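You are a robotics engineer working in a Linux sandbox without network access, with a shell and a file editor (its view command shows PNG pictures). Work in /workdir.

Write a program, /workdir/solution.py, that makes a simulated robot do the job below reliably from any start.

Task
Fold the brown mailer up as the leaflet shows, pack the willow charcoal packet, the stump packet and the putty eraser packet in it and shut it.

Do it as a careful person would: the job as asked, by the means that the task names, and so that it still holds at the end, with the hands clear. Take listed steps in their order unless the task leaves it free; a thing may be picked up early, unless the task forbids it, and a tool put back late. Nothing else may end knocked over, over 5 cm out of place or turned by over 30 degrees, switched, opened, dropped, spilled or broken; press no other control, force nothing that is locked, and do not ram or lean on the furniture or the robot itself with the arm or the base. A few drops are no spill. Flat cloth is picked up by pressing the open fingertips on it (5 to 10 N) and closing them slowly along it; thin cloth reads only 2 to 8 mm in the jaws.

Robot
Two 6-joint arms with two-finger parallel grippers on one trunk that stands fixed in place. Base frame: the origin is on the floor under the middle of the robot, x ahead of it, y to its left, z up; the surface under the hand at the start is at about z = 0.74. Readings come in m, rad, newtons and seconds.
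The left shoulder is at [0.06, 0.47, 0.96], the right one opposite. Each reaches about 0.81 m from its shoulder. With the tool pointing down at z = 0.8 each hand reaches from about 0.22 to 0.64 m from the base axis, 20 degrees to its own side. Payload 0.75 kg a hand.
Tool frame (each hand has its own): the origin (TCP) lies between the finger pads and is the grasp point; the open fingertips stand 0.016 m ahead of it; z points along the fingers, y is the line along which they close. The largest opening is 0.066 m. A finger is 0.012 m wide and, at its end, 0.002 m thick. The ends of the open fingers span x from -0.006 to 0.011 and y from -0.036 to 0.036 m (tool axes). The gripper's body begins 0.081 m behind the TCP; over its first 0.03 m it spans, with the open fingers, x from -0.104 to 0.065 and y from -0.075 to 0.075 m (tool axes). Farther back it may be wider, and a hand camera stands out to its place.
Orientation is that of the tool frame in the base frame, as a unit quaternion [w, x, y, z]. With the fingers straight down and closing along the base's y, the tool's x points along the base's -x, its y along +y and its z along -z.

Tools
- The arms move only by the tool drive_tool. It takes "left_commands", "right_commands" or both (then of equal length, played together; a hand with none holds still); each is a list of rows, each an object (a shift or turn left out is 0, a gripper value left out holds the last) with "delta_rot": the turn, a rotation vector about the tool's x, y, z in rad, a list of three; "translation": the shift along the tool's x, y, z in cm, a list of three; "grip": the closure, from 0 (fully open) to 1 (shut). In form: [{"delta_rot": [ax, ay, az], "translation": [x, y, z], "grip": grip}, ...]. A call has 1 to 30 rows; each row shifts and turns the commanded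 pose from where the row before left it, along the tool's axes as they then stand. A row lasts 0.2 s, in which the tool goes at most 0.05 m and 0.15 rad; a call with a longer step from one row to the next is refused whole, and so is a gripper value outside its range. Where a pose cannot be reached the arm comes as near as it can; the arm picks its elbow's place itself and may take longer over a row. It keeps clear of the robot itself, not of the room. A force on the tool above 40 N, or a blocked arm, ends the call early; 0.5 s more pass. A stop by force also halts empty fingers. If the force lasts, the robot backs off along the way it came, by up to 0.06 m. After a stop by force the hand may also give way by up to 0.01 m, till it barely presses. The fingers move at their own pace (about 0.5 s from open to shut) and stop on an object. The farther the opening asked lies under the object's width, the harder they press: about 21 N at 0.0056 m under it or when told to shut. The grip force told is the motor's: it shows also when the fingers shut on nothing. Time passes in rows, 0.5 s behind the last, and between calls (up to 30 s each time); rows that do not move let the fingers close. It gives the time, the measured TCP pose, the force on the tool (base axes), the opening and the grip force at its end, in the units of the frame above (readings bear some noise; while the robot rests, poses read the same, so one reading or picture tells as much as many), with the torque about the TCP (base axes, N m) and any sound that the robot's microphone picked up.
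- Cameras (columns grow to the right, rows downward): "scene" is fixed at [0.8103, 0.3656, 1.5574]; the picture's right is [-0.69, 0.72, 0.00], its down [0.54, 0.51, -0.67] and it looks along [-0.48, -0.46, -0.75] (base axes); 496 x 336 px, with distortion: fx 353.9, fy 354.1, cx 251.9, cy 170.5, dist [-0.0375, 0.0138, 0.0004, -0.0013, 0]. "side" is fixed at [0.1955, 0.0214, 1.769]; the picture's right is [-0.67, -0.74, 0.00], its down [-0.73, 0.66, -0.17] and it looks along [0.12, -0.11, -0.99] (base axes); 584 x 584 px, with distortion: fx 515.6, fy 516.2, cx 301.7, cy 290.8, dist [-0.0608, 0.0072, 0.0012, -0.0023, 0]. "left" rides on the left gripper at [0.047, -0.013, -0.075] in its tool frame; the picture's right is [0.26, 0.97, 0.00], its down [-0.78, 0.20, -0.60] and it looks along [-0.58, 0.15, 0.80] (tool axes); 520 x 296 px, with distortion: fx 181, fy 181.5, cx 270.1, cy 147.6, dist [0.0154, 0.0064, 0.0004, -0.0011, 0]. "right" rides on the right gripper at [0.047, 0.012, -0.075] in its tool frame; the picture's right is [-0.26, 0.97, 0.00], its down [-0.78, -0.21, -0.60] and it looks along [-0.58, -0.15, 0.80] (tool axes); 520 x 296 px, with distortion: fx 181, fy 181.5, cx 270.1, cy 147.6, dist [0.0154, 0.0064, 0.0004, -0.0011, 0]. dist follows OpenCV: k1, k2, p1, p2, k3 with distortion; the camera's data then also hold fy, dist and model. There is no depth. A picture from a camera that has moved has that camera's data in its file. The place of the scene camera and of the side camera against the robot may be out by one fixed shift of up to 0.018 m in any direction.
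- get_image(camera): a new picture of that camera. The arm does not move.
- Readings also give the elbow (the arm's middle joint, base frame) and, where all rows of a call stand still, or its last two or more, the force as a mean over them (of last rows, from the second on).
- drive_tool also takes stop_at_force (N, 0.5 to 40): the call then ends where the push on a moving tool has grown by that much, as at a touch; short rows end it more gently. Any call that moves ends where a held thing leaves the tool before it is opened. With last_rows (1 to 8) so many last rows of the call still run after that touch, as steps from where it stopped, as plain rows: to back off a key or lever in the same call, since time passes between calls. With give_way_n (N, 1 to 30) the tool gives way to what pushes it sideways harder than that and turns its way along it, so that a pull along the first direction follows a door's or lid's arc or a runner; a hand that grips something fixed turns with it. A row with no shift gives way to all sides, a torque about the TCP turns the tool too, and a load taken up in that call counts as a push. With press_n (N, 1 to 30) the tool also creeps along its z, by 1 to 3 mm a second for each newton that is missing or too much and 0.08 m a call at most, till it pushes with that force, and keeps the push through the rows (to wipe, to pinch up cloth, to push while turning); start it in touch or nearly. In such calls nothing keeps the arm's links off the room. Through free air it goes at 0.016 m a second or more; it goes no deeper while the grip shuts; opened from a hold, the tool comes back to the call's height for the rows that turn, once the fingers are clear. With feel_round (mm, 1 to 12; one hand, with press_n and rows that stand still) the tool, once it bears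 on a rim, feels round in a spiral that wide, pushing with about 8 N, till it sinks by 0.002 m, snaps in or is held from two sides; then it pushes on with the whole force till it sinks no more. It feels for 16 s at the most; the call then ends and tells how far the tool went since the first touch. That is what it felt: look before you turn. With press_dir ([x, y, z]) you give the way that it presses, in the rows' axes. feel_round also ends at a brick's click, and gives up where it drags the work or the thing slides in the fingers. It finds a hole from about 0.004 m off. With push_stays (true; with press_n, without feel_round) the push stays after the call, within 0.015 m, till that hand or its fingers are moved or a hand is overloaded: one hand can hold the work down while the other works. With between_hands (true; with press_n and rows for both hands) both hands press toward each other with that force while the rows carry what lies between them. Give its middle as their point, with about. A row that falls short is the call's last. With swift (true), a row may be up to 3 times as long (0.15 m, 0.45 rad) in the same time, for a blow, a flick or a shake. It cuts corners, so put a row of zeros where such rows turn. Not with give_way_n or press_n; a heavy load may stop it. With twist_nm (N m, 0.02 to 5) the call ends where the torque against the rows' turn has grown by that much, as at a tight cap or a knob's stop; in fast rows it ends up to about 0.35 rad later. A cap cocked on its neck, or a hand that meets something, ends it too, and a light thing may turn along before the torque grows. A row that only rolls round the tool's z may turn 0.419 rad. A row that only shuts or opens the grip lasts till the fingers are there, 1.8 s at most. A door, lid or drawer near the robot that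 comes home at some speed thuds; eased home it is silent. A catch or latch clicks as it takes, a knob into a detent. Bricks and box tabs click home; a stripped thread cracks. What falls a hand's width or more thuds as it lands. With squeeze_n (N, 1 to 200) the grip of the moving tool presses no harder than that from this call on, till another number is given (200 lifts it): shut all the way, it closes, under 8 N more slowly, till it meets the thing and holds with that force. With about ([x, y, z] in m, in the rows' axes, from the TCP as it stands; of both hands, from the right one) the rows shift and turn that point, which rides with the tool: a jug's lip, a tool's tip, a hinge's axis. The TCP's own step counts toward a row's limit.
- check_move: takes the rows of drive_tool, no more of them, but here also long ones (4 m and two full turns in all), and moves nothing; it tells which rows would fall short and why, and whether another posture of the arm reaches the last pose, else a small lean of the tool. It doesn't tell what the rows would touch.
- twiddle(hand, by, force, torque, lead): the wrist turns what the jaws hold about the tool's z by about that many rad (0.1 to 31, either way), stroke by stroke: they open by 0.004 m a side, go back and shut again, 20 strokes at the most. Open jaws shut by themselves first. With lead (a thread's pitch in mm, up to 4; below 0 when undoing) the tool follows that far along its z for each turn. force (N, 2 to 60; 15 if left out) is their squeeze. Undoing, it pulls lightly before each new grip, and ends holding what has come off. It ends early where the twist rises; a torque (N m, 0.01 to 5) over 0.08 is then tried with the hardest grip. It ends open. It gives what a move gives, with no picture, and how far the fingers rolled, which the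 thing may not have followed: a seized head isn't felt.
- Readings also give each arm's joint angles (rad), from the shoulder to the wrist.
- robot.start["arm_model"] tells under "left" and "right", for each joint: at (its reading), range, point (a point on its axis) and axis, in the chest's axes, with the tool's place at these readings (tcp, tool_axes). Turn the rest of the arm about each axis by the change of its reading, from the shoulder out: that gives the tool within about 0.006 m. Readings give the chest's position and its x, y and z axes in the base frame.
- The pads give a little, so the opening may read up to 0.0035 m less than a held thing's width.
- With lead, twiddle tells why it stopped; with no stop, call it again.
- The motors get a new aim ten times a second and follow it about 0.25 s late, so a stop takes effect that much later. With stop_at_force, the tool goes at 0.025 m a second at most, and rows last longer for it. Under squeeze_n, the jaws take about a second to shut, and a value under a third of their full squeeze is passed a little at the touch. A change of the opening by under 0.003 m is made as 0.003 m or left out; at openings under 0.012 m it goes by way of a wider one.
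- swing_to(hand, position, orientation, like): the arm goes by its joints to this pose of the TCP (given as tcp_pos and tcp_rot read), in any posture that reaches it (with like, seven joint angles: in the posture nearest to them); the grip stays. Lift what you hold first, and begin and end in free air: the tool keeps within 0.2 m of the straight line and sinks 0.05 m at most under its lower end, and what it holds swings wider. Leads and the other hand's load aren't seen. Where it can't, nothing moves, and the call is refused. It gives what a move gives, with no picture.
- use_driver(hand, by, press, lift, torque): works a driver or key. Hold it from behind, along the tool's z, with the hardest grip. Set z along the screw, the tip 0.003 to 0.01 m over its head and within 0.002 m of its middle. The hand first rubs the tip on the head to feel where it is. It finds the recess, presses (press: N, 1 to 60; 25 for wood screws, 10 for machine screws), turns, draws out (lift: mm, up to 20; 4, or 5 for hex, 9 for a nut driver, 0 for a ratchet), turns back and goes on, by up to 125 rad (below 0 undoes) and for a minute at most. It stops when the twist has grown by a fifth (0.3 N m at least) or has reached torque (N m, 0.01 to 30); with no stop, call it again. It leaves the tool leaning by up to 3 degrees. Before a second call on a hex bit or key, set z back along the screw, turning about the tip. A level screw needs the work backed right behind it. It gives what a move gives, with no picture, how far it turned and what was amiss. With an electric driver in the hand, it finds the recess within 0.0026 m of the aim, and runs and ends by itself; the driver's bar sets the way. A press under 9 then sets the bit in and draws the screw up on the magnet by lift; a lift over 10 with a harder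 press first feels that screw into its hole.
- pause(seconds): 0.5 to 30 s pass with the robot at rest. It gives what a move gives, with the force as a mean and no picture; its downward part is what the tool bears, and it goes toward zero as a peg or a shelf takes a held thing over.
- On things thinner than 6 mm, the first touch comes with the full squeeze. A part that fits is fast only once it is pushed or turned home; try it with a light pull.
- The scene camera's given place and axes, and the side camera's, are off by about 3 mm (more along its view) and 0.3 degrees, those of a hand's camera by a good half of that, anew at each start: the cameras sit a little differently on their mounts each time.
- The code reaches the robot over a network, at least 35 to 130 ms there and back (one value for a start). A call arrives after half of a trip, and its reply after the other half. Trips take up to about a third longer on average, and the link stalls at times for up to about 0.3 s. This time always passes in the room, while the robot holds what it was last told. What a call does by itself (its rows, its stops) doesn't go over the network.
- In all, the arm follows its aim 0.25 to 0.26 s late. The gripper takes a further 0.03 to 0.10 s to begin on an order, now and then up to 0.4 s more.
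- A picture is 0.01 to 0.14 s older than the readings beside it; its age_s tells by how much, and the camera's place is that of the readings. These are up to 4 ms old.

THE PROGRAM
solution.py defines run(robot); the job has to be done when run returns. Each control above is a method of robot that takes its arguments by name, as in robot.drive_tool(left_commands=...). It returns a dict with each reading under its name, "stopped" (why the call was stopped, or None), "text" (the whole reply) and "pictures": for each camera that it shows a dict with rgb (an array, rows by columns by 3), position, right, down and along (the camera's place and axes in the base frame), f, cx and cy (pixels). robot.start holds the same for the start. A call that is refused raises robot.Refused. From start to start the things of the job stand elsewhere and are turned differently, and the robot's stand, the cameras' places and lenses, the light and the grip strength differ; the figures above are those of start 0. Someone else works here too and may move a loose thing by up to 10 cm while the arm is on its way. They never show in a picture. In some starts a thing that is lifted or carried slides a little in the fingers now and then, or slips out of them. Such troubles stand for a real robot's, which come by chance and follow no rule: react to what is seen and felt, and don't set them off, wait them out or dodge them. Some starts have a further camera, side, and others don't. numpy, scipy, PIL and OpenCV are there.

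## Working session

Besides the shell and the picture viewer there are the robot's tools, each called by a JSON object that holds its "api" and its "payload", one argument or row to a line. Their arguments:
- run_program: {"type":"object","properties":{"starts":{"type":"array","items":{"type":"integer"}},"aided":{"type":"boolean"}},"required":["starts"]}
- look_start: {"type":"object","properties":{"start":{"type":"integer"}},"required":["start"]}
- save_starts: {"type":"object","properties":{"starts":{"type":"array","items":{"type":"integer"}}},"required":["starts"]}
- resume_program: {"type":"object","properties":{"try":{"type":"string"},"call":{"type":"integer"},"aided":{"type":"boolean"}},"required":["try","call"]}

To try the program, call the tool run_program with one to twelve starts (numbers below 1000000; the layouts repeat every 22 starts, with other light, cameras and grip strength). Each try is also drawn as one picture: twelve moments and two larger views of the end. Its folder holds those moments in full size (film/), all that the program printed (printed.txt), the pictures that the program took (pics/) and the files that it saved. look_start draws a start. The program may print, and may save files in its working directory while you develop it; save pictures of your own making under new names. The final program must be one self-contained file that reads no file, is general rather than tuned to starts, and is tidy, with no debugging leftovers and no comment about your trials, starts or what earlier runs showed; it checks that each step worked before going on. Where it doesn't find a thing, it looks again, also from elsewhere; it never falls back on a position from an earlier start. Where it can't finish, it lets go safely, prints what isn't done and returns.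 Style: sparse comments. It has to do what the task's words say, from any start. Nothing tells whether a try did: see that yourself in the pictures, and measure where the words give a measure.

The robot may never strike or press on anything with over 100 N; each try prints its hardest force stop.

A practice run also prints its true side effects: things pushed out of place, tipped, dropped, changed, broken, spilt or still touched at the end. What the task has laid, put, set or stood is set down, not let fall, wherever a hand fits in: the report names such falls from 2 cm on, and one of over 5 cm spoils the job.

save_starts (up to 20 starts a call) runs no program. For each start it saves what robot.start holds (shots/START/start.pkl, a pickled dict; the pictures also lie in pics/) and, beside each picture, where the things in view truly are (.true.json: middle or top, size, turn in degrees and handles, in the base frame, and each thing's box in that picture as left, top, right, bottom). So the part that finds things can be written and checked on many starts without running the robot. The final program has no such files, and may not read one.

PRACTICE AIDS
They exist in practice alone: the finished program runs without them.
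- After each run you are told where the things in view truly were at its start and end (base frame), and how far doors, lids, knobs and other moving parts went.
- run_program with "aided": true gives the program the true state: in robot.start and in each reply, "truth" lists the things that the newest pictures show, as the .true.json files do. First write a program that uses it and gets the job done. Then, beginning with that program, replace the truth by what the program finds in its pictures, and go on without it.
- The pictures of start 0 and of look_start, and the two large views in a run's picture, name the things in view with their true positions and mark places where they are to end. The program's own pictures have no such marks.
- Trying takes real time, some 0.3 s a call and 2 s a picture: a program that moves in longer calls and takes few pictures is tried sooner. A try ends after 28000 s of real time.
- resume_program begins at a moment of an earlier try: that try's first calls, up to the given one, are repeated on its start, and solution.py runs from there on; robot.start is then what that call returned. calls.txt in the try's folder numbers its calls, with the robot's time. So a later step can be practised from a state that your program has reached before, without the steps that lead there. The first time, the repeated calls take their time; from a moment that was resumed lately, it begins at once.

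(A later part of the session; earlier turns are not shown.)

```bash
cd /workdir && cat src/see.py src/model.py
```

```text
from model import *


def sample(image, pixels, outside=0.0):
    return map_coordinates(image, [pixels[..., 1], pixels[..., 0]], order=1, cval=outside)


class View:
    """A wrist camera's picture, without distortion and with both hands marked."""

    def __init__(self, arm, picture):
        self.arm, self.q = arm, arm.q.copy()
        self.focal = np.array([picture["f"], picture.get("fy", picture["f"])], float)
        self.centre = np.array([picture["cx"], picture["cy"]], float)
        K = np.array([[self.focal[0], 0, self.centre[0]], [0, self.focal[1], self.centre[1]], [0, 0, 1]])
        rgb, lens = np.asarray(picture["rgb"], np.float32), np.array(picture.get("dist", np.zeros(5)), float)
        rgb, framed = cv2.undistort(rgb, K, lens), cv2.undistort(np.ones_like(rgb[..., 0]), K, lens)
        self.colour = np.log(gaussian_filter(rgb, (0.7, 0.7, 0)) + 10)
        self.warmth, self.light = self.colour[..., 0] - self.colour[..., 2], self.colour.mean(2)
        p, R = arm.forward(self.q)
        axes = Rotation.from_matrix(np.array([picture["right"], picture["down"], picture["along"]]).T).as_matrix()
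        self.mount = (1000 * np.array(picture["position"]) - p) @ R, R.T @ axes
        self.free = self.without_hands(np.uint8(framed > 0.99))
        plain = (self.free > 0) & (self.warmth < np.percentile(self.warmth[self.free > 0], 45))
        arm.greys.append(np.median((self.colour - self.light[..., None])[plain], axis=0))
        self.tint = np.moveaxis(self.colour - np.median(arm.greys, axis=0), 2, 0)
        self.card = np.clip((self.tint[0] - self.tint[2] - 0.19) / 0.07, -1, 1) * self.free
        self.spots = 4 * np.argwhere(self.free[::4, ::4])[:, ::-1]

    def camera(self, nudge=np.zeros(6)):
        arm = self.arm
        p, R = arm.forward(self.q + arm.offsets)
        R_camera = R @ self.mount[1] @ turn(np.radians(arm.mount[3:] + nudge[3:]))
        return p + arm.shift + R @ (self.mount[0] + arm.mount[:3]) + nudge[:3], R_camera

    def project(self, points, camera=None):
        p, R = camera or self.camera()
        x = (points - p) @ R
        return x[..., :2] / np.maximum(x[..., 2:], 1) * self.focal + self.centre

    def rays(self, pixels, camera):
        return np.c_[(pixels - self.centre) / self.focal, np.ones(len(pixels))] @ camera[1].T

    def without_hands(self, free):
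        camera, other = self.camera(), self.arm.other
        for arm, parts in ((self.arm, fingers(self.arm.width)), (other, fingers(other.width) + other.body)):
            p, R = arm.now()
            for part in parts:
                points = part @ R.T + p
                points = points[(points - camera[0]) @ camera[1][:, 2] > 12]
                if len(points) > 2:
                    cv2.fillConvexPoly(free, cv2.convexHull(np.int32(self.project(points, camera))), 0)
        return cv2.erode(free, np.ones((5, 5)), borderValue=0).astype(np.float32)

    def likeness(self, colour):
        """From -1 where a pixel surely has another colour to 1 where it has this one."""
        red, green, blue = self.tint
        bright = np.percentile(self.light[self.free > 0], 75)
        maps = {"yellow": (2 * green - red - blue - 0.33) / 0.1, "blue": (blue - red - 0.3) / 0.2,
                "black": np.minimum((bright - 0.5 - self.light) / 0.15, (0.25 - abs(red - blue)) / 0.1)}
        image = np.max([*maps.values(), (red - blue - 0.15) / 0.07], 0) if colour == "wood" else maps[colour]
        image = np.float32(np.where(self.free, np.clip(image, -1, 1), -1))
        lettering = int(12 * self.focal[0] / (self.camera()[0][2] - TABLE - 30)) | 1
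        return cv2.morphologyEx(image, cv2.MORPH_CLOSE, np.ones((lettering, lettering))) * self.free

    def heights(self, box):
        """For each pixel, how high over the table it meets the mailer; negative where it doesn't."""
        camera, (rows, columns) = self.camera(), self.free.shape
        rays = self.rays(grid(np.arange(0.5, rows, 2), np.arange(0.5, columns, 2))[:, ::-1], camera)
        panel, depth = box.hit(camera[0], rays)
        heights = np.where(panel < 0, -10, camera[0][2] + depth * rays[:, 2] - TABLE).reshape(rows // 2, -1)
        return cv2.dilate(cv2.resize(heights, (columns, rows), interpolation=cv2.INTER_NEAREST), np.ones((3, 3)))


def search(views, maps, points, weights, places):
    """The place (x, y, yaw) at which a pattern of points best agrees with the maps, and its score."""
    scores = np.zeros(len(places))
    for i in range(0, len(places), 2000):
        some = places[i:i + 2000]
        world = points @ rz(-np.radians(some[:, 2])) + np.c_[some[:, :2], np.full(len(some), TABLE)][:, None]
        for view, image in zip(views, maps):
            pixels = np.clip(view.project(world) + 0.5, 0, np.array(image.shape[::-1]) - 1).astype(int)
            scores[i:i + 2000] += image[pixels[..., 1], pixels[..., 0]] @ weights
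    return places[scores.argmax()], scores.max()


def around(place, reach, step, turn_reach, turn_step):
    shifts = np.arange(-reach, reach + step / 2, step)
    return place + grid(shifts, shifts, np.arange(-turn_reach, turn_reach + turn_step / 2, turn_step))


def find_box(views, box, reach, turn_reach):
    points, maps = box.local(box.surface(18)), [view.card for view in views]
    place = search(views, maps, points, np.ones(len(points)), around(box.place, reach, 14, turn_reach, 6))[0]
    return box.moved(search(views, maps, points, np.ones(len(points)), around(place, 12, 4, 6, 2))[0])


class Outline:
    """The mailer's edges that a view should show."""

    def __init__(self, view, box, camera):
        self.view = view
        R, t = box.frames()
        faces, R = R[:, :, 2], R[EDGE_PANEL]
        points, outward, face = apply(R, EDGE_POINT) + t[EDGE_PANEL], apply(R, EDGE_NORMAL), R[:, :, 2]
        pixels = view.project(points, camera)
        along = view.project(points + np.cross(face, outward), camera) - pixels
        normals = along[:, ::-1] * [1, -1] / np.maximum(length(along), 1e-6)[:, None]

        def across(way):
            return np.sign(((view.project(points + way, camera) - pixels) * normals).sum(1))[:, None]

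        normals = normals * across(outward)
        inside = box.hit(camera[0], view.rays(pixels - 2 * normals, camera))[0]
        beyond, depth = box.hit(camera[0], view.rays(pixels + 3 * normals, camera))
        flush = (abs((faces[beyond] * face).sum(1)) > cos(25)) & (abs(depth - (points - camera[0]) @ camera[1][:, 2]) < 10)
        shown = (inside == EDGE_PANEL) & ((beyond < 0) | ~flush) & (sample(view.free, pixels) > 0.99)
        self.panel, self.local = EDGE_PANEL[shown], (EDGE_POINT + across(face) * UP * CARD / 2)[shown]
        self.normals, self.outer, self.span = normals[shown], beyond[shown] < 0, length(along[shown])
        self.pixels = view.project(self.points(box), camera)

    def points(self, box):
        R, t = box.frames()
        return apply(R[self.panel], self.local) + t[self.panel]

    def match(self, reach):
        """For each edge point, how far along its normal the picture has an edge, and how clear that is (0 to 1)."""
        steps = np.arange(-reach - 1.5, reach + 1.6, 0.5)
        line = self.pixels[:, None] + steps[:, None] * self.normals[:, None]
        warmth, light, free = (sample(image, line) for image in (self.view.warmth, self.view.light, self.view.free))
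        contrast = np.where(self.outer[:, None], (warmth[:, :-4] - warmth[:, 4:]) / 0.16, abs(light[:, :-4] - light[:, 4:]) / 0.25)
        contrast *= free[:, :-4] * free[:, 4:] > 0.99
        steps, i = steps[2:-2], np.arange(len(line))
        peaks = (contrast[:, 1:-1] >= contrast[:, :-2]) & (contrast[:, 1:-1] > contrast[:, 2:])
        k = 1 + (peaks * np.minimum(contrast[:, 1:-1], 1.5) * np.exp(-0.5 * (steps[1:-1] / reach) ** 2)).argmax(1)
        before, at, after = contrast[i, k - 1], contrast[i, k], contrast[i, k + 1]
        fine = np.clip((after - before) / (4 * at - 2 * before - 2 * after + 1e-9), -0.5, 0.5)
        return steps[k] + fine / 2, peaks[i, k - 1] * np.clip(2 * at - 0.6, 0, 1)


def fit(views, box, spread, place=(8, 8, 4), nudge=(0.4, 0.08), reaches=(12, 8, 5, 3, 2.5)):
    """Fits the mailer to the edges in the views. The numbers tell how far off the angles, the place and each camera may be."""
    names = list(spread)
    sigma = np.r_[place, list(spread.values()), np.tile(np.repeat(nudge, 3), len(views))]
    x, n = np.zeros(len(sigma)), 3 + len(names)

    def state(x):
        angles = {name: box.angles[name] + change for name, change in zip(names, x[3:])}
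        return box.moved(box.place + x[:3]).folded(angles), [v.camera(d) for v, d in zip(views, x[n:].reshape(-1, 6))]

    def drawn(x):
        model, cameras = state(x)
        return np.concatenate([(o.view.project(o.points(model), c) * o.normals).sum(1) for o, c in zip(outlines, cameras)])

    for reach in reaches:
        model, cameras = state(x)
        outlines = [Outline(view, model, camera) for view, camera in zip(views, cameras)]
        matches = [outline.match(reach) for outline in outlines]
        offsets, clear = np.concatenate(matches, axis=1)
        trust = clear * np.concatenate([np.where(o.outer, 1, 0.4) * np.minimum(o.span / 0.6, 1) for o in outlines])
        here = drawn(x)
        J = np.array([(drawn(x + step) - here) / 0.05 for step in 0.05 * np.eye(len(x))]).T
        change = np.zeros(len(x))
        for scale in (reach / 2, reach / 3, reach / 4, reach / 4):
            weights = trust / (1 + ((J @ change - offsets) / scale) ** 2) / max(1, reach / 3) ** 2
            H = J.T @ (J * weights[:, None]) + np.diag(sigma ** -2.0)
            change = np.linalg.solve(H, J.T @ (weights * offsets) - x / sigma ** 2)
        x = x + change
    good = (abs(J @ change - offsets) < 1.2) & (clear > 0)
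    outer = np.concatenate([o.outer for o in outlines])
    for outline, (offsets, clear) in zip(outlines, matches):
        outline.seen, outline.clear = outline.pixels + offsets[:, None] * outline.normals, clear
    model = state(x)[0]
    model.agreement = good[outer].sum() / (outer.sum() + 20)
    model.doubt = dict(zip(names, np.sqrt(np.diag(np.linalg.inv(H)))[3:]))
    return model, outlines


def calibrate(arms, outlines, box):
    """Fits joint offsets, shoulder shifts, camera mounts and the place of the flat blank to all its outlines so far."""
    sigma = np.r_[np.radians([1.5, 1, 1, 4, 4, 4]), 10, 10, 4, 1.6, 1.6, 1.6, 0.16, 0.16, 0.16]
    points = [box.local(outline.points(box)) for outline in outlines]

    def errors(x):
        for arm, values in zip(arms, x[3:].reshape(2, -1) * sigma):
            arm.offsets, arm.shift, arm.mount = np.split(values, [6, 9])
        model = box.moved(x[:3])
        return [((o.view.project(p @ model.axes.T + model.at(0, 0)) - o.seen) * o.normals).sum(1)[o.clear > 0.5]
                for o, p in zip(outlines, points)]

    def cost(x):
        e = np.concatenate(errors(x))
        return np.r_[e / (1 + (e / 0.7) ** 2) ** 0.25, x[3:]]

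    x = np.concatenate([box.place] + [np.r_[arm.offsets, arm.shift, arm.mount] / sigma for arm in arms])
    x = least_squares(cost, x, method="lm", max_nfev=12 * len(x)).x
    return box.moved(x[:3]), max(np.median(abs(e)) for e in errors(x))


def evidence(views, box):
    """How well this state of the mailer explains the brown areas and the edges in the views."""
    score = 0
    for view in views:
        camera = view.camera()
        covered = box.hit(camera[0], view.rays(view.spots, camera))[0] >= 0
        outline = Outline(view, box, camera)
        offsets, clear = outline.match(3)
        score += 2 * view.card[view.spots[covered, 1], view.spots[covered, 0]].sum()
        score += 5 * outline.span @ (clear * np.exp(-(offsets / 2.5) ** 2) - 0.35)
    return score


def locate(views, box, loose, fixed, reach):
    """The mailer within reach of box as the views show it; the loose creases may be at any angle, the fixed ones stay."""
    spread = {name: 3 for name, angle in box.angles.items() if abs(angle) > 3 and name not in fixed} | dict.fromkeys(loose, 6)
    found = []
    for start in (box, find_box(views, box, reach, 6 * np.ceil(reach / 20))):
        model = fit(views, start, spread)[0]
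        for name in loose:
            options = [model.folded({name: angle}) for angle in range(*SWING[name.split()[-1]], 6)]
            model = max([model] + options, key=lambda m: evidence(views, m) - 0.3 * abs(m.angles[name] - box.angles[name]))
        angles = {name: model.angles[name] for name in loose}
        found.append(fit(views, box.moved(model.place).folded(angles), spread, reaches=(8, 5, 3, 2.5))[0])
    return max(found, key=partial(evidence, views))


def find_block(view, likeness, size, level, spans):
    """The place within spans of a block with that size, colour and level, and how well the picture agrees (up to 1)."""
    xs, ys = (np.arange(low, high, 4.0) for low, high in spans)
    above = sample(likeness, view.project(grid(xs, ys, [TABLE + level + size[2] / 2]))).reshape(len(xs), -1)
    steps = 4 * np.arange(-1 - length(size) // 8, 2 + length(size) // 8)
    peaks = []
    for yaw in range(0, 180, 10):
        beyond = (abs(grid(steps, steps, [0]) @ rz(np.radians(yaw))) - np.divide(size, 2))[:, :2].max(1).reshape(len(steps), -1)
        inside, band = beyond < 0, abs(beyond - 8) < 6
        scores = cv2.filter2D(above, -1, inside / inside.sum() - 0.5 * band / band.sum(), borderType=cv2.BORDER_CONSTANT)
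        i, j = np.unravel_index(scores.argmax(), scores.shape)
        peaks.append((scores.max(), xs[i], ys[j], yaw))
    start = np.array(max(peaks)[1:])

    def silhouette(place):
        hull = ConvexHull(view.project(cuboid(size, place, level)))
        return (pixels @ hull.equations[:, :2].T + hull.equations[:, 2]).max(1), hull.volume

    pixels = np.argwhere(likeness != 0)[:, ::-1]
    pixels = pixels[silhouette(start)[0] < 14]
    values = likeness[pixels[:, 1], pixels[:, 0]]
    place = minimize(lambda place: -np.clip(0.5 - silhouette(place)[0], 0, 1) @ values, start, method="Nelder-Mead",
                     options={"initial_simplex": start + 4 * np.eye(4, 3), "xatol": 0.2, "fatol": 1, "maxfev": 90}).x
    beyond, area = silhouette(place)
    band = values[abs(beyond - 4) < 2] > 0
    return place, values[beyond < 0].sum() / area - band.sum() / (1 + len(band))
from core import *

# The blank, flat: u runs from the front wall to the lid, v to the left. Each panel has its
# parent, a point on its crease, the way in which it leaves that crease, and its outline.
CARD = 2.8


def both_halves(half):
    return half + [(u, -v) for u, v in half[::-1]]


def side_panels(name, s):
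    ear = [(55, 85), (55, 133), (96, 133), (110.5, 110), (111, 85)]
    wing = [(118, 77.1), (118, 82), (125, 98), (137, 113), (150, 125), (162, 131.7), (187.7, 131.7), (207.5, 77.1)]
    return {f"{name} {panel}": (parent, (0, s * outline[0][1]), (0, s), [(u, s * v) for u, v in outline])
            for panel, parent, outline in (
                ("front ear", "front", [(-u, v) for u, v in ear]),
                ("back ear", "back", ear),
                ("wing", "lid", wing),
                ("outer", "base", [(-53, 88.3), (-53, 151.25), (53, 151.25), (53, 88.3)]),
                ("top", name + " outer", [(-51, 151.25), (-51, 158.1), (51, 158.1), (51, 151.25)]),
                ("inner", name + " top", [(-49, 158.1), (-46.5, 220), (46.5, 220), (49, 158.1)]))}


PANELS = {
    "base": (None, (0, 0), (1, 0), both_halves([(-51.5, 88.3), (51.5, 88.3)])),
    "front": ("base", (-51.5, 0), (-1, 0), both_halves([(-115, 85), (-51.5, 85)])),
    "back": ("base", (51.5, 0), (1, 0), both_halves([(51.5, 85), (114.5, 85)])),
    "lid": ("back", (114.5, 0), (1, 0), both_halves([(114.5, 77.1), (214.3, 77.1)])),
    "tuck": ("lid", (214.3, 0), (1, 0), both_halves([(214.3, 72.3), (252, 72.3), (262, 69.6), (269, 62.3), (272, 52)])),
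    **side_panels("left", 1), **side_panels("right", -1),
}
SWING = {"front": (0, 100), "back": (0, 100), "ear": (-18, 110), "outer": (0, 100), "inner": (0, 140), "lid": (-60, 100), "wing": (0, 120),
         "tuck": (0, 120)}
CORNER = np.array([118, 226])


def chart_blank():
    """Which panel covers each mm of the blank; and points along all edges, with panel and outward normal."""
    chart, edges = np.full((394, 453), -1, np.int32), []
    for i, (_, _, _, outline) in enumerate(PANELS.values()):
        outline = np.array(outline, np.float32)
        cv2.fillPoly(chart, [np.int32(np.round(outline + CORNER)[:, ::-1])], i)
        sense = np.sign(cv2.contourArea(outline, True))
        for a, b in zip(outline, np.roll(outline, -1, 0)):
            n, along = int(length(b - a) / 5), (b - a) / length(b - a)
            edges += [(i, *(a + (b - a) * (k + 0.5) / n), 0, sense * along[1], -sense * along[0], 0) for k in range(n)]
    edges = np.array(edges)
    return chart, edges[:, 0].astype(int), edges[:, 1:4], edges[:, 4:]


CHART, EDGE_PANEL, EDGE_POINT, EDGE_NORMAL = chart_blank()


class Mailer:
    """Where the blank's base lies and how far each crease is folded."""

    def __init__(self, x, y, yaw, angles=None):
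        self.x, self.y, self.yaw = self.place = np.array([x, y, yaw], float)
        self.angles = dict.fromkeys(PANELS, 0.0) if angles is None else dict(angles)
        self.axes = rz(np.radians(yaw))

    def folded(self, angles):
        return Mailer(*self.place, {**self.angles, **angles})

    def moved(self, place):
        return Mailer(*place, self.angles)

    def at(self, u, v, z=0.0):
        return np.array([self.x, self.y, TABLE]) + self.axes @ [u, v, z]

    def local(self, p):
        return (p - self.at(0, 0)) @ self.axes

    def middle(self, panel):
        return self.on(panel, *np.mean(PANELS[panel][3], axis=0))

    def lean(self, azimuth, tilt, roll=0, skew=0, side=1):
        return self.axes @ lean(side * azimuth, tilt, side * roll, side * skew)

    def frame(self, panel, known=None):
        """(R, t): the panel's point (u, v) of the flat blank, h over its middle plane, is at R (u, v, h) + t."""
        parent, pivot, out, _ = PANELS[panel]
        if parent is None:
            return self.axes, self.at(0, 0, CARD / 2)
        R, t = known[parent] if known else self.frame(parent)
        angle, pivot = np.radians(self.angles[panel]), np.array([*pivot, 0.0])
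        fold = ry(-angle * out[0]) if out[0] else rx(angle * out[1])
        return R @ fold, t + R @ (pivot - fold @ pivot)

    def frames(self):
        known = {}
        for panel in PANELS:
            known[panel] = self.frame(panel, known)
        return [np.array(part) for part in zip(*known.values())]

    def on(self, panel, u, v, h=0.0):
        R, t = self.frame(panel)
        return R @ [u, v, h] + t

    def edges(self):
        R, t = self.frames()
        return apply(R[EDGE_PANEL], EDGE_POINT) + t[EDGE_PANEL]

    def surface(self, step):
        cells = grid(*[np.arange(step // 2, n, step) for n in CHART.shape])
        panel = CHART[tuple(cells.T)]
        (R, t), cells, panel = self.frames(), cells[panel >= 0], panel[panel >= 0]
        return apply(R[panel][..., :2], cells - CORNER) + t[panel]

    def hit(self, origin, rays):
        """The panel that each ray meets first (-1 for none), and how far along."""
        R, t = self.frames()
        start, way = (origin - t)[:, None] @ R, rays @ R
        depth = -start[..., 2] / np.where(way[..., 2] == 0, 1e-9, way[..., 2])
        cell = np.clip(start[..., :2] + depth[..., None] * way[..., :2] + CORNER + 0.5, 0, np.array(CHART.shape) - 1).astype(int)
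        depth[(CHART[cell[..., 0], cell[..., 1]] != np.arange(len(R))[:, None]) | (depth <= 0)] = 1e6
        return np.where(depth.min(0) < 1e6, depth.argmin(0), -1), depth.min(0)


def spring_back(fold):
    """The angle at which a crease stays after a fold."""
    return max(0.0, 0.535 * (fold - 10.5))
```

```bash
cd /workdir && cat src/steps.py
```

```text
from model import *

# How each hand is held for a step: azimuth, tilt and roll as for the left side of the blank;
# for "roll" the roll, skew and place along the wall; for a hold the tilt and roll.
ATTITUDE = {
    "left": {"front ear": (-90, 45, 90), "back ear": (-75, 55, 90), "side": (-90, 42, -90), "roll": (90, 13, 0),
             "front": (40, 180), "lid": (65, 180), "tuck": (70, 180), "wing": (30, 0)},
    "right": {"front ear": (-100, 35, 60), "back ear": (-75, 55, 90), "side": (-90, 42, -90), "roll": (90, 15, 1),
              "front": (42, 0), "back": (70, 0), "lid": (70, 180), "wing": (32, 0)},
}
HOLDS = {"front": (-98, 37, 40), "back": (95.5, 70, 85), "lid": (172, 50, 100), "tuck": (254, 40, 60), "wing": (165, 111, 45)}
# Place (u, v), skew and roll of the grip on an ear, with its wall flat and with its wall raised.
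LOW_GRIP = {"back": (80, 113, 25, -90), "front": (78, 113, 10, -90)}
HIGH_GRIP = {"back": (87, 108, 39, 90), "front": (87, 108, 42, -90)}
CREASING = 30


def latched(side):
    angles = {"outer": 90, "top": 94, "inner": 85, "front ear": 89, "back ear": 89}
    return {"front": 90, "back": 90, **{f"{side} {panel}": angle for panel, angle in angles.items()}}


class Steps:
    """The moves that fold and pack the mailer, each from where the model has it."""

    fixed, watcher = frozenset(), None

    def note(self, *a, **k): pass
    tips = tab = tuck = note

    def expect(self, angles):
        self.box = self.box.folded(angles)

    def rise(self, arm, height=120, back=0):
        p, R = arm.aim()
        p = p - R[:, 2] * back
        arm.move((p, R), (np.r_[p[:2], max(p[2], TABLE + height)], R))

    def lift(self, holder, height):
        p, R = holder.aim()
        holder.move((p + UP * (height - holder.raised), R), step=6)
        holder.raised = height

    def clasp(self, arm, panel, layers=1):
        if not CARD * layers - 2.1 < arm.width < 10:
            raise Trouble(f"the {arm.name} hand did not get hold of the {panel}")
        arm.holds, arm.raised = panel, 0

    def drag(self, shift):
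        """Slides the flat blank with both fingertips on its base."""
        arm, box = self.left, self.box
        p, R = box.at(-20, 40), box.lean(0, 0)
        depth = 3 * arm.softness(p)
        self.travel(arm, (p + UP * 70, R), OPEN)
        arm.move((p + UP * 12, R))
        arm.anchor()
        arm.move((p - UP * depth, R), step=3)
        arm.move((p - UP * depth + shift, R), step=10)
        self.box = box.moved(box.place + 0.7 * shift)
        self.rise(arm)

    def pinch_ear(self, wall, tilt=2.4):
        """Starts the fold of a left ear that lies flat: one fingertip at its edge, the other on top, just past its crease."""
        arm, box = self.left, self.box
        R, inward = box.lean(-90, tilt, -90), -box.axes[:, 1]
        p = box.at(76 if wall == "back" else -76, 107.5)
        depth = 2.6 * arm.softness(p)
        self.travel(arm, (p + UP * 50, R), 58)
        arm.pressing = True
        arm.move((p + UP * 25, R), (p + UP * 8, R), step=9)
        arm.anchor()
        arm.move((p + UP * 0.3, R), step=3)
        p[2] = arm.now()[0][2] - depth
        arm.move((p, R), step=3)
        arm.jaws(0, squeeze=7, rows=1)
        self.tips("squeezed")
        width, tip = arm.width, np.r_[arm.now()[0][:2], p[2] + 1] + toward(R, inward) * arm.width / 2

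        def turned(a, lift=0):
            R = box.lean(-90, -a, -90)
            return tip + UP * lift - toward(R, inward) * width / 2, R

        top = max(a for a in range(25, 56, 5) if a == 25 or arm.solve(*turned(a))[1] > 3)
        arm.play([turned(a) for a in (*np.arange(1 - tilt, 4), 6, *range(10, top + 1, 5))])
        self.tips("turned")
        arm.pressing = False
        arm.play([turned(top, depth + 1), turned(top - 2, depth + 6)], [0, OPEN])
        arm.move(turned(top - 8, depth + 16), turned(15, 50), turned(10, 85), step=15)
        self.expect({f"left {wall} ear": spring_back(top + 6)})

    def on_ear(self, wall, angle, ear_angle, u, v, skew, roll):
        R, t = self.box.folded({wall: angle, f"left {wall} ear": ear_angle}).frame(f"left {wall} ear")
        g = 1 if wall == "back" else -1
        return R @ [g * u, v, 0] + t, R @ lean(-90 - g * skew, 90, roll)

    def take_ear(self, wall, angle=45, grip=None):
        """Takes the wall's left ear by its faces, which brings it to angle."""
        arm, ear = self.left, f"left {wall} ear"
        p, R = self.on_ear(wall, self.box.angles[wall], angle, *(grip or LOW_GRIP[wall]))
        astride = p + toward(R, UP) * 36 * sin(self.box.angles[ear] - angle)
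        astride[2] = max(astride[2], TABLE + 10.5)
        self.travel(arm, (astride - R[:, 2] * 60 + UP * 15, R), 22)
        arm.move((astride - R[:, 2] * 42, R))
        arm.anchor()
        arm.move((astride, R), step=8)
        self.tips("astride")
        arm.jaws(0, rows=1)
        arm.move((p, R), step=3)
        self.clasp(arm, ear)
        self.expect({ear: angle})
        self.note("ear held")

    def drop_ear(self):
        arm = self.left
        arm.jaws(30, rows=1)
        ear, arm.holds, (p, R) = arm.holds, None, arm.aim()
        p = p - toward(R, UP) * 5
        arm.move((p - R[:, 2] * 40, R), (p - R[:, 2] * 60 + self.box.axes[:, 1] * 50 + UP * 30, R))
        self.expect({ear: 25})

    def raise_wall(self, wall):
        """Turns the wall part of the way up by the ear that the left hand holds."""
        top = 84 if wall == "back" else 46
        way = np.r_[np.linspace(0, top, 13)[1:], np.linspace(top, spring_back(top), 7)[1:]]
        self.left.move(*[self.on_ear(wall, a, 45, *LOW_GRIP[wall]) for a in way], step=15)
        self.expect({wall: spring_back(top - 6)})
        self.drop_ear()

    def fold_wall(self, wall, dwell=0):
        """Lays the wall right over by its left ear, so that it springs back to upright."""
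        arm, ear, grip = self.left, f"left {wall} ear", HIGH_GRIP[wall]

        def bent(a):
            return np.interp(a, [0, 30, 60, 100, 155], [50, 40, 30, 0, -30])

        def grasp(a):
            p, R = self.on_ear(wall, a, bent(a), *grip)
            return p - UP * np.interp(a, [30, 90], [0, 1.5]), R

        start = self.box.angles[wall]
        self.take_ear(wall, bent(start), grip)
        arm.move(*[grasp(a) for a in np.linspace(start, 152, 24)[1:]], step=15)
        arm.wait(dwell)
        self.note("over")
        arm.move(*[grasp(a) for a in np.linspace(152, 90, 11)[1:]], step=15)
        arm.jaws(30, rows=1)
        arm.holds, (p, R) = None, arm.aim()
        arm.move((p - R[:, 2] * 40, R), (p - R[:, 2] * 60 + self.box.axes[:, 1] * 76, R))
        self.expect({wall: 86 if dwell else 73, ear: 3, f"right {wall} ear": -6})

    def hold(self, arm, panel):
        """Takes a panel by its faces: the front wall from above, any other from the side."""
        box, kind = self.box.folded({"front": 92}) if "front" in self.fixed else self.box, panel.split()[-1]
        (tilt, roll), (u, v, depth), (R, t) = ATTITUDE[arm.name][kind], HOLDS[kind], box.frame(panel)
        p, R = R @ [u, v * arm.side, 0] + t, R @ ry(np.sign(u) * np.pi / 2) @ lean(-90 * arm.side, tilt, roll * arm.side)
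        self.travel(arm, (p - R[:, 2] * (depth + 20) + UP * 50, R), 44)
        arm.move((p - R[:, 2] * depth, R))
        arm.anchor()
        arm.move((p, R), step=15)
        arm.jaws(0, rows=4)
        self.clasp(arm, panel)
        self.watcher = None

    def let_go(self, arm):
        arm.jaws(36)
        (p, R), depth = arm.aim(), HOLDS[arm.holds.split()[-1]][2]
        arm.holds = None
        arm.move((p - R[:, 2] * depth, R), (p - R[:, 2] * (depth + 20) + UP * 50, R))

    def carry(self, arm, angle=None, place=None):
        """Slides the box over the table, or turns the held panel, with the arm that holds it."""
        box, panel, (p, R), way = self.box, arm.holds, arm.aim(), []
        p, arm.raised = p - UP * arm.raised, 0
        R0, t0 = box.frame(panel)
        new = np.r_[box.place if place is None else place, box.angles[panel] if angle is None else angle]
        for *place, angle in np.linspace(np.r_[box.place, box.angles[panel]], new, 9)[1:]:
            self.box = box.moved(place).folded({panel: angle})
            R1, t1 = self.box.frame(panel)
            way.append((R1 @ R0.T @ (p - t0) + t1, R1 @ R0.T @ R))
        arm.move(*way, step=10)

    def sweep_ear(self, arm, wall, dwell=CREASING):
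        box, s = self.box, arm.side
        panel, g = f"{arm.name} {wall} ear", 1 if wall == "back" else -1
        R = box.lean(*ATTITUDE[arm.name][wall + " ear"], side=s)

        def push(a):
            return box.folded({panel: a}).on(panel, g * np.interp(a, [50, 95], [80, 66]), s * 122, -4), R

        p = push(-25)[0]
        away, clear = box.axes @ [0, s * 70, 45], box.axes @ [0, s * 100, 85]
        self.travel(arm, (p + clear, R), 0)
        arm.move((p + away, R), (p + away / 4, R))
        arm.anchor()
        arm.move((p, R), *[push(a) for a in range(-12, 154, 11)], step=8)
        arm.settle(3, 1)
        arm.wait(dwell)
        self.note("ear")
        p = push(125)[0]
        arm.move(push(139), (p, R), (p + UP * 60, R), step=7)
        arm.move((p + clear + UP * 25, R))
        self.expect({panel: 86})

    def raise_side(self, arm):
        """The other hand lifts the box, so that a finger gets under the side's free edge and can turn it up."""
        box, s = self.box, arm.side
        inward, R = box.axes @ [0, -s, 0], box.lean(*ATTITUDE[arm.name]["side"], side=s)

        def hook(a, ahead=2.0):
            m = box.folded({arm.name + " outer": a})
            tip = m.on(arm.name + " inner", -25, s * 220, -1.4) + R[:, 2] * 22
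            if a + box.angles[arm.name + " top"] + box.angles[arm.name + " inner"] > 48:
                tip = m.on(arm.name + " inner", -25, s * 198, -1.4)
            return tip + inward * ahead + toward(R, inward) * 22 + UP * max(0, TABLE + 7 - tip[2]), R

        p = hook(0, -34)[0]
        self.travel(arm, (p + UP * 110, R), 44)
        self.lift(arm.other, 26)
        arm.move((p + UP * 14, R))
        arm.anchor()
        arm.move((p, R), step=5)
        self.tips("before", arm)
        arm.move(hook(0), hook(10), step=6)
        self.lift(arm.other, 0)
        arm.move(*[hook(a) for a in np.linspace(12, 96, 22)], step=10)
        self.note("side up")
        arm.move(*[hook(a) for a in range(88, 39, -8)], step=15)
        self.rise(arm, back=50)
        self.expect({arm.name + " outer": 42})

    def roll_side(self, arm):
        """One finger pushes the inner wall over and down, the other comes down outside, and the jaws close."""
        box, s = self.box, arm.side
        inward = box.axes @ [0, -s, 0]
        roll, skew, u = ATTITUDE[arm.name]["roll"]
        R = box.lean(-90, 0, roll, skew, side=s)

        def inner(p, opening=48):
            return p - toward(R, inward) * opening / 2, R

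        def behind(a):
            return box.folded({arm.name + " outer": a}).on(arm.name + " inner", u, s * 200, -10)

        start, rolled = box.angles[arm.name + " outer"], box.angles[arm.name + " top"] + box.angles[arm.name + " inner"]
        if rolled < 60:
            p = inner(behind(start) - inward * 34)[0]
            self.travel(arm, (p + UP * 70, R), 48)
            arm.move((p, R))
            arm.anchor()
            arm.move(*[inner(behind(a)) for a in np.linspace(start, 84, 8)], step=10)
            arm.move(*[inner(box.at(u, s * (85 + 39 * cos(a)), 65 + 37 * sin(a))) for a in range(100, 181, 10)], step=6)
        else:
            ridge = box.on(arm.name + " outer", u, s * 151)
            self.travel(arm, inner(ridge + inward * 30 + UP * 85, 64), 64)
            arm.move(inner(ridge + inward * 30 + UP * 55, 64))
            arm.anchor()
            arm.move(inner(ridge + inward * 30 + UP * 15, 64), inner(ridge + inward * 55 - UP * 11, 64), step=8)
            self.tab("astride", arm)
            arm.move(inner(box.at(u, s * 46, 34)), step=5, opening=48)
            self.tab("up", arm)
        arm.move(inner(box.at(u, s * 46, 20)), inner(box.at(u, s * 46, 9)), step=6)
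        self.tab("down", arm)
        arm.settle(3.5, 1)
        self.tab("down", arm)
        gaps = np.arange(44, 15, -4)
        arm.play([inner(box.at(u, s * (92 - w), 9), w) for w in gaps], gaps, squeeze_n=15)
        p = box.at(u, s * 85.5, 9)
        arm.move((p, R), step=1, opening=0)
        arm.jaws(0, squeeze=21)
        self.tab("shut", arm)
        arm.jaws(0, squeeze=6, rows=1)
        arm.move(*[(p, box.lean(-90, -tilt, roll, skew, side=s)) for tilt in (3, 6, 9, 9)])
        self.tab("tilted", arm)
        arm.jaws(24, rows=1)
        self.tab("open", arm)
        self.expect(latched(arm.name))
        strip = box.at(u, s * 84.5, 66)
        arm.move((p - R[:, 2] * 40, R), (strip + UP * 26, R))
        arm.move((strip + UP * 10, R), step=5, opening=5)
        arm.anchor()
        arm.pressing = True
        arm.move((strip - UP * (4.5 + 1.3 * arm.softness(p)), R), step=3)
        self.tab("pressed", arm)
        arm.pressing = False
        self.rise(arm, back=70)

    def bend_lid(self):
        """Bends the lid back, to make room for the hand."""
        arm, box = self.right, self.box
        R = box.lean(30, 40)

        def push(a):
            return box.folded({"lid": a}).on("lid", 190, -48, 3), R

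        p = push(20)[0]
        self.travel(arm, (p - R[:, 2] * 70, R), 0)
        arm.move((p, R))
        arm.anchor()
        arm.move(*[push(a) for a in range(10, -86, -5)], step=12)
        self.note("lid back")
        arm.move(*[push(a) for a in range(-75, -14, 10)], (p - R[:, 2] * 70, R), step=15)
        self.expect({"lid": -40})

    def pick(self, p, R, width):
        arm = self.right
        arm.anchor()
        arm.move((p, R), step=6)
        arm.settle(3, 1)
        arm.jaws(0, squeeze=8, rows=1)
        if abs(arm.width - width) > 5:
            raise Trouble("the packet is not in the jaws as it should be")

    def set_down(self, p, R, aside=np.zeros(3)):
        """Lowers the packet to p; down to the height of the walls it keeps aside by that much."""
        arm = self.right
        over = np.r_[p[:2], TABLE + 100] + aside
        self.tips("carried", arm)
        arm.move((over, R), (over - UP * 5, R))
        arm.anchor()
        arm.move((over - UP * 38, R), (p + UP * 8, R), (p, R), step=6)
        arm.settle(2)
        self.tips("down", arm)
        arm.jaws(arm.width + 8, rows=2)
        arm.load = arm.load[:0]
        arm.move((p + UP * 22, R), (over + UP * 20, R), step=12)

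    def put(self, level, tilt):
        arm, box = self.right, self.box
        R = box.lean(90, tilt, 180)
        self.travel(arm, (box.at(-15, -170, 115), R))
        self.set_down(box.at(-3, 2, level + 7), R, box.axes @ [6, -10, 0])
        arm.move((box.at(-15, -150, 135), R))

    def bend(self, arm, panel, angle):
        """Creases the tuck or a wing by its faces, while the other hand holds the lid."""
        self.hold(arm, panel)
        self.carry(arm, angle)
        self.tuck("over")
        self.carry(arm, spring_back(angle))
        self.let_go(arm)

    def fold_wing(self, arm, keep=False):
        """One finger sweeps the wing round while the other passes behind the lid; with keep, the jaws then hold both."""
        box, s = self.box, arm.side
        panel, (tilt, roll), F = arm.name + " wing", ATTITUDE[arm.name]["lid"], box.frame("lid")[0]
        R, forward = F @ ry(np.pi / 2) @ lean(-90 * s, tilt, roll * s), F[:, 2]

        def push(a):
            give = 10 * cos(min(a, 110)) * forward - 9 * s * sin(a) * F[:, 1]
            return box.folded({panel: a}).on(panel, 172, s * 117, -3) + give - forward * 30, R

        p = push(0)[0] - forward * 25
        self.travel(arm, (p - R[:, 2] * 60 + UP * 50, R), 60)
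        arm.move((p - R[:, 2] * 40, R), (p, R))
        arm.anchor()
        arm.move(*[push(a) for a in range(0, 131, 10)], step=8)
        self.tuck("wing 130")
        if keep:
            gaps = np.arange(56, 7, -4)
            heights = np.minimum(gaps - 2, (gaps + 8) * 30 / 68)
            arm.play([(box.on("lid", 172, s * (77 - np.sqrt(36 ** 2 - n ** 2)), n - w / 2), R) for w, n in zip(gaps, heights)], gaps)
            arm.jaws(0, rows=2)
            self.clasp(arm, "lid", layers=2)
            self.expect({panel: 172})
        else:
            arm.move(push(143), step=8)
            arm.wait(30)
            self.note("wing")
            p = push(90)[0] + F[:, 1] * s * 40
            arm.move(push(125), push(110), (p, R), (p - R[:, 2] * 40 + UP * 50, R), step=12)
            self.expect({panel: 90})

    def fold_tuck(self):
        """One finger sweeps the tuck over and down, the other comes down behind the lid."""
        arm, box = self.left, self.box
        R, back = box.lean(-90, 0), box.axes[:, 0]

        def push(a):
            return box.folded({"tuck": a}).on("tuck", 257, 25, 4) + back * 30, R

        p = box.on("tuck", 257, 25, -30) + back * 30
        self.travel(arm, (p + UP * 70, R), 60)
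        arm.move((p, R))
        arm.anchor()
        arm.move(*[push(a) for a in np.linspace(box.angles["tuck"], 125, 8)], step=8)
        self.expect({"tuck": 125})
        gaps, p = np.arange(56, 39, -4), arm.aim()[0]
        arm.play([(p - back * (60 - w) / 2, R) for w in gaps], gaps)
        arm.holds, arm.raised = "lid", 0
        self.tuck("caged")

    def shut_lid(self):
        """Lowers the lid between the jaws till the tuck is inside the front wall, then presses it home."""
        arm = self.left
        self.carry(arm, 56)
        self.tuck("tuck in")
        box, back = self.box, self.box.axes[:, 0]

        def press(a, w):
            R = box.lean(-90, 0, 0, np.interp(a, [60, 88], [29, -10]))
            return box.folded({"lid": a}).on("lid", 173, 25, -1.4) - toward(R, back) * w / 2, R

        arm.pressing = True
        angles = np.arange(60, 99, 2)
        gaps = np.interp(angles, [70, 80], [40, 56])
        arm.play([press(a, w) for a, w in zip(angles, gaps)], gaps)
        self.tuck("pressed")
        arm.pressing, arm.holds = False, None
        self.rise(arm, 170)
        self.expect({"lid": 90, "tuck": 90, "right wing": 100})

    def press_lid(self):
        arm, box = self.left, self.box
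        R = box.lean(-90, 15)
        way = [(box.folded({"lid": a}).on("lid", 190, 20, -1.4), R) for a in np.arange(box.angles["lid"] - 20, 99, 3)]
        self.travel(arm, (way[0][0] + UP * 50, R), 0)
        arm.move(way[0])
        arm.anchor()
        arm.play(way)
        self.rise(arm, 170)
        self.expect({"lid": 90})
```

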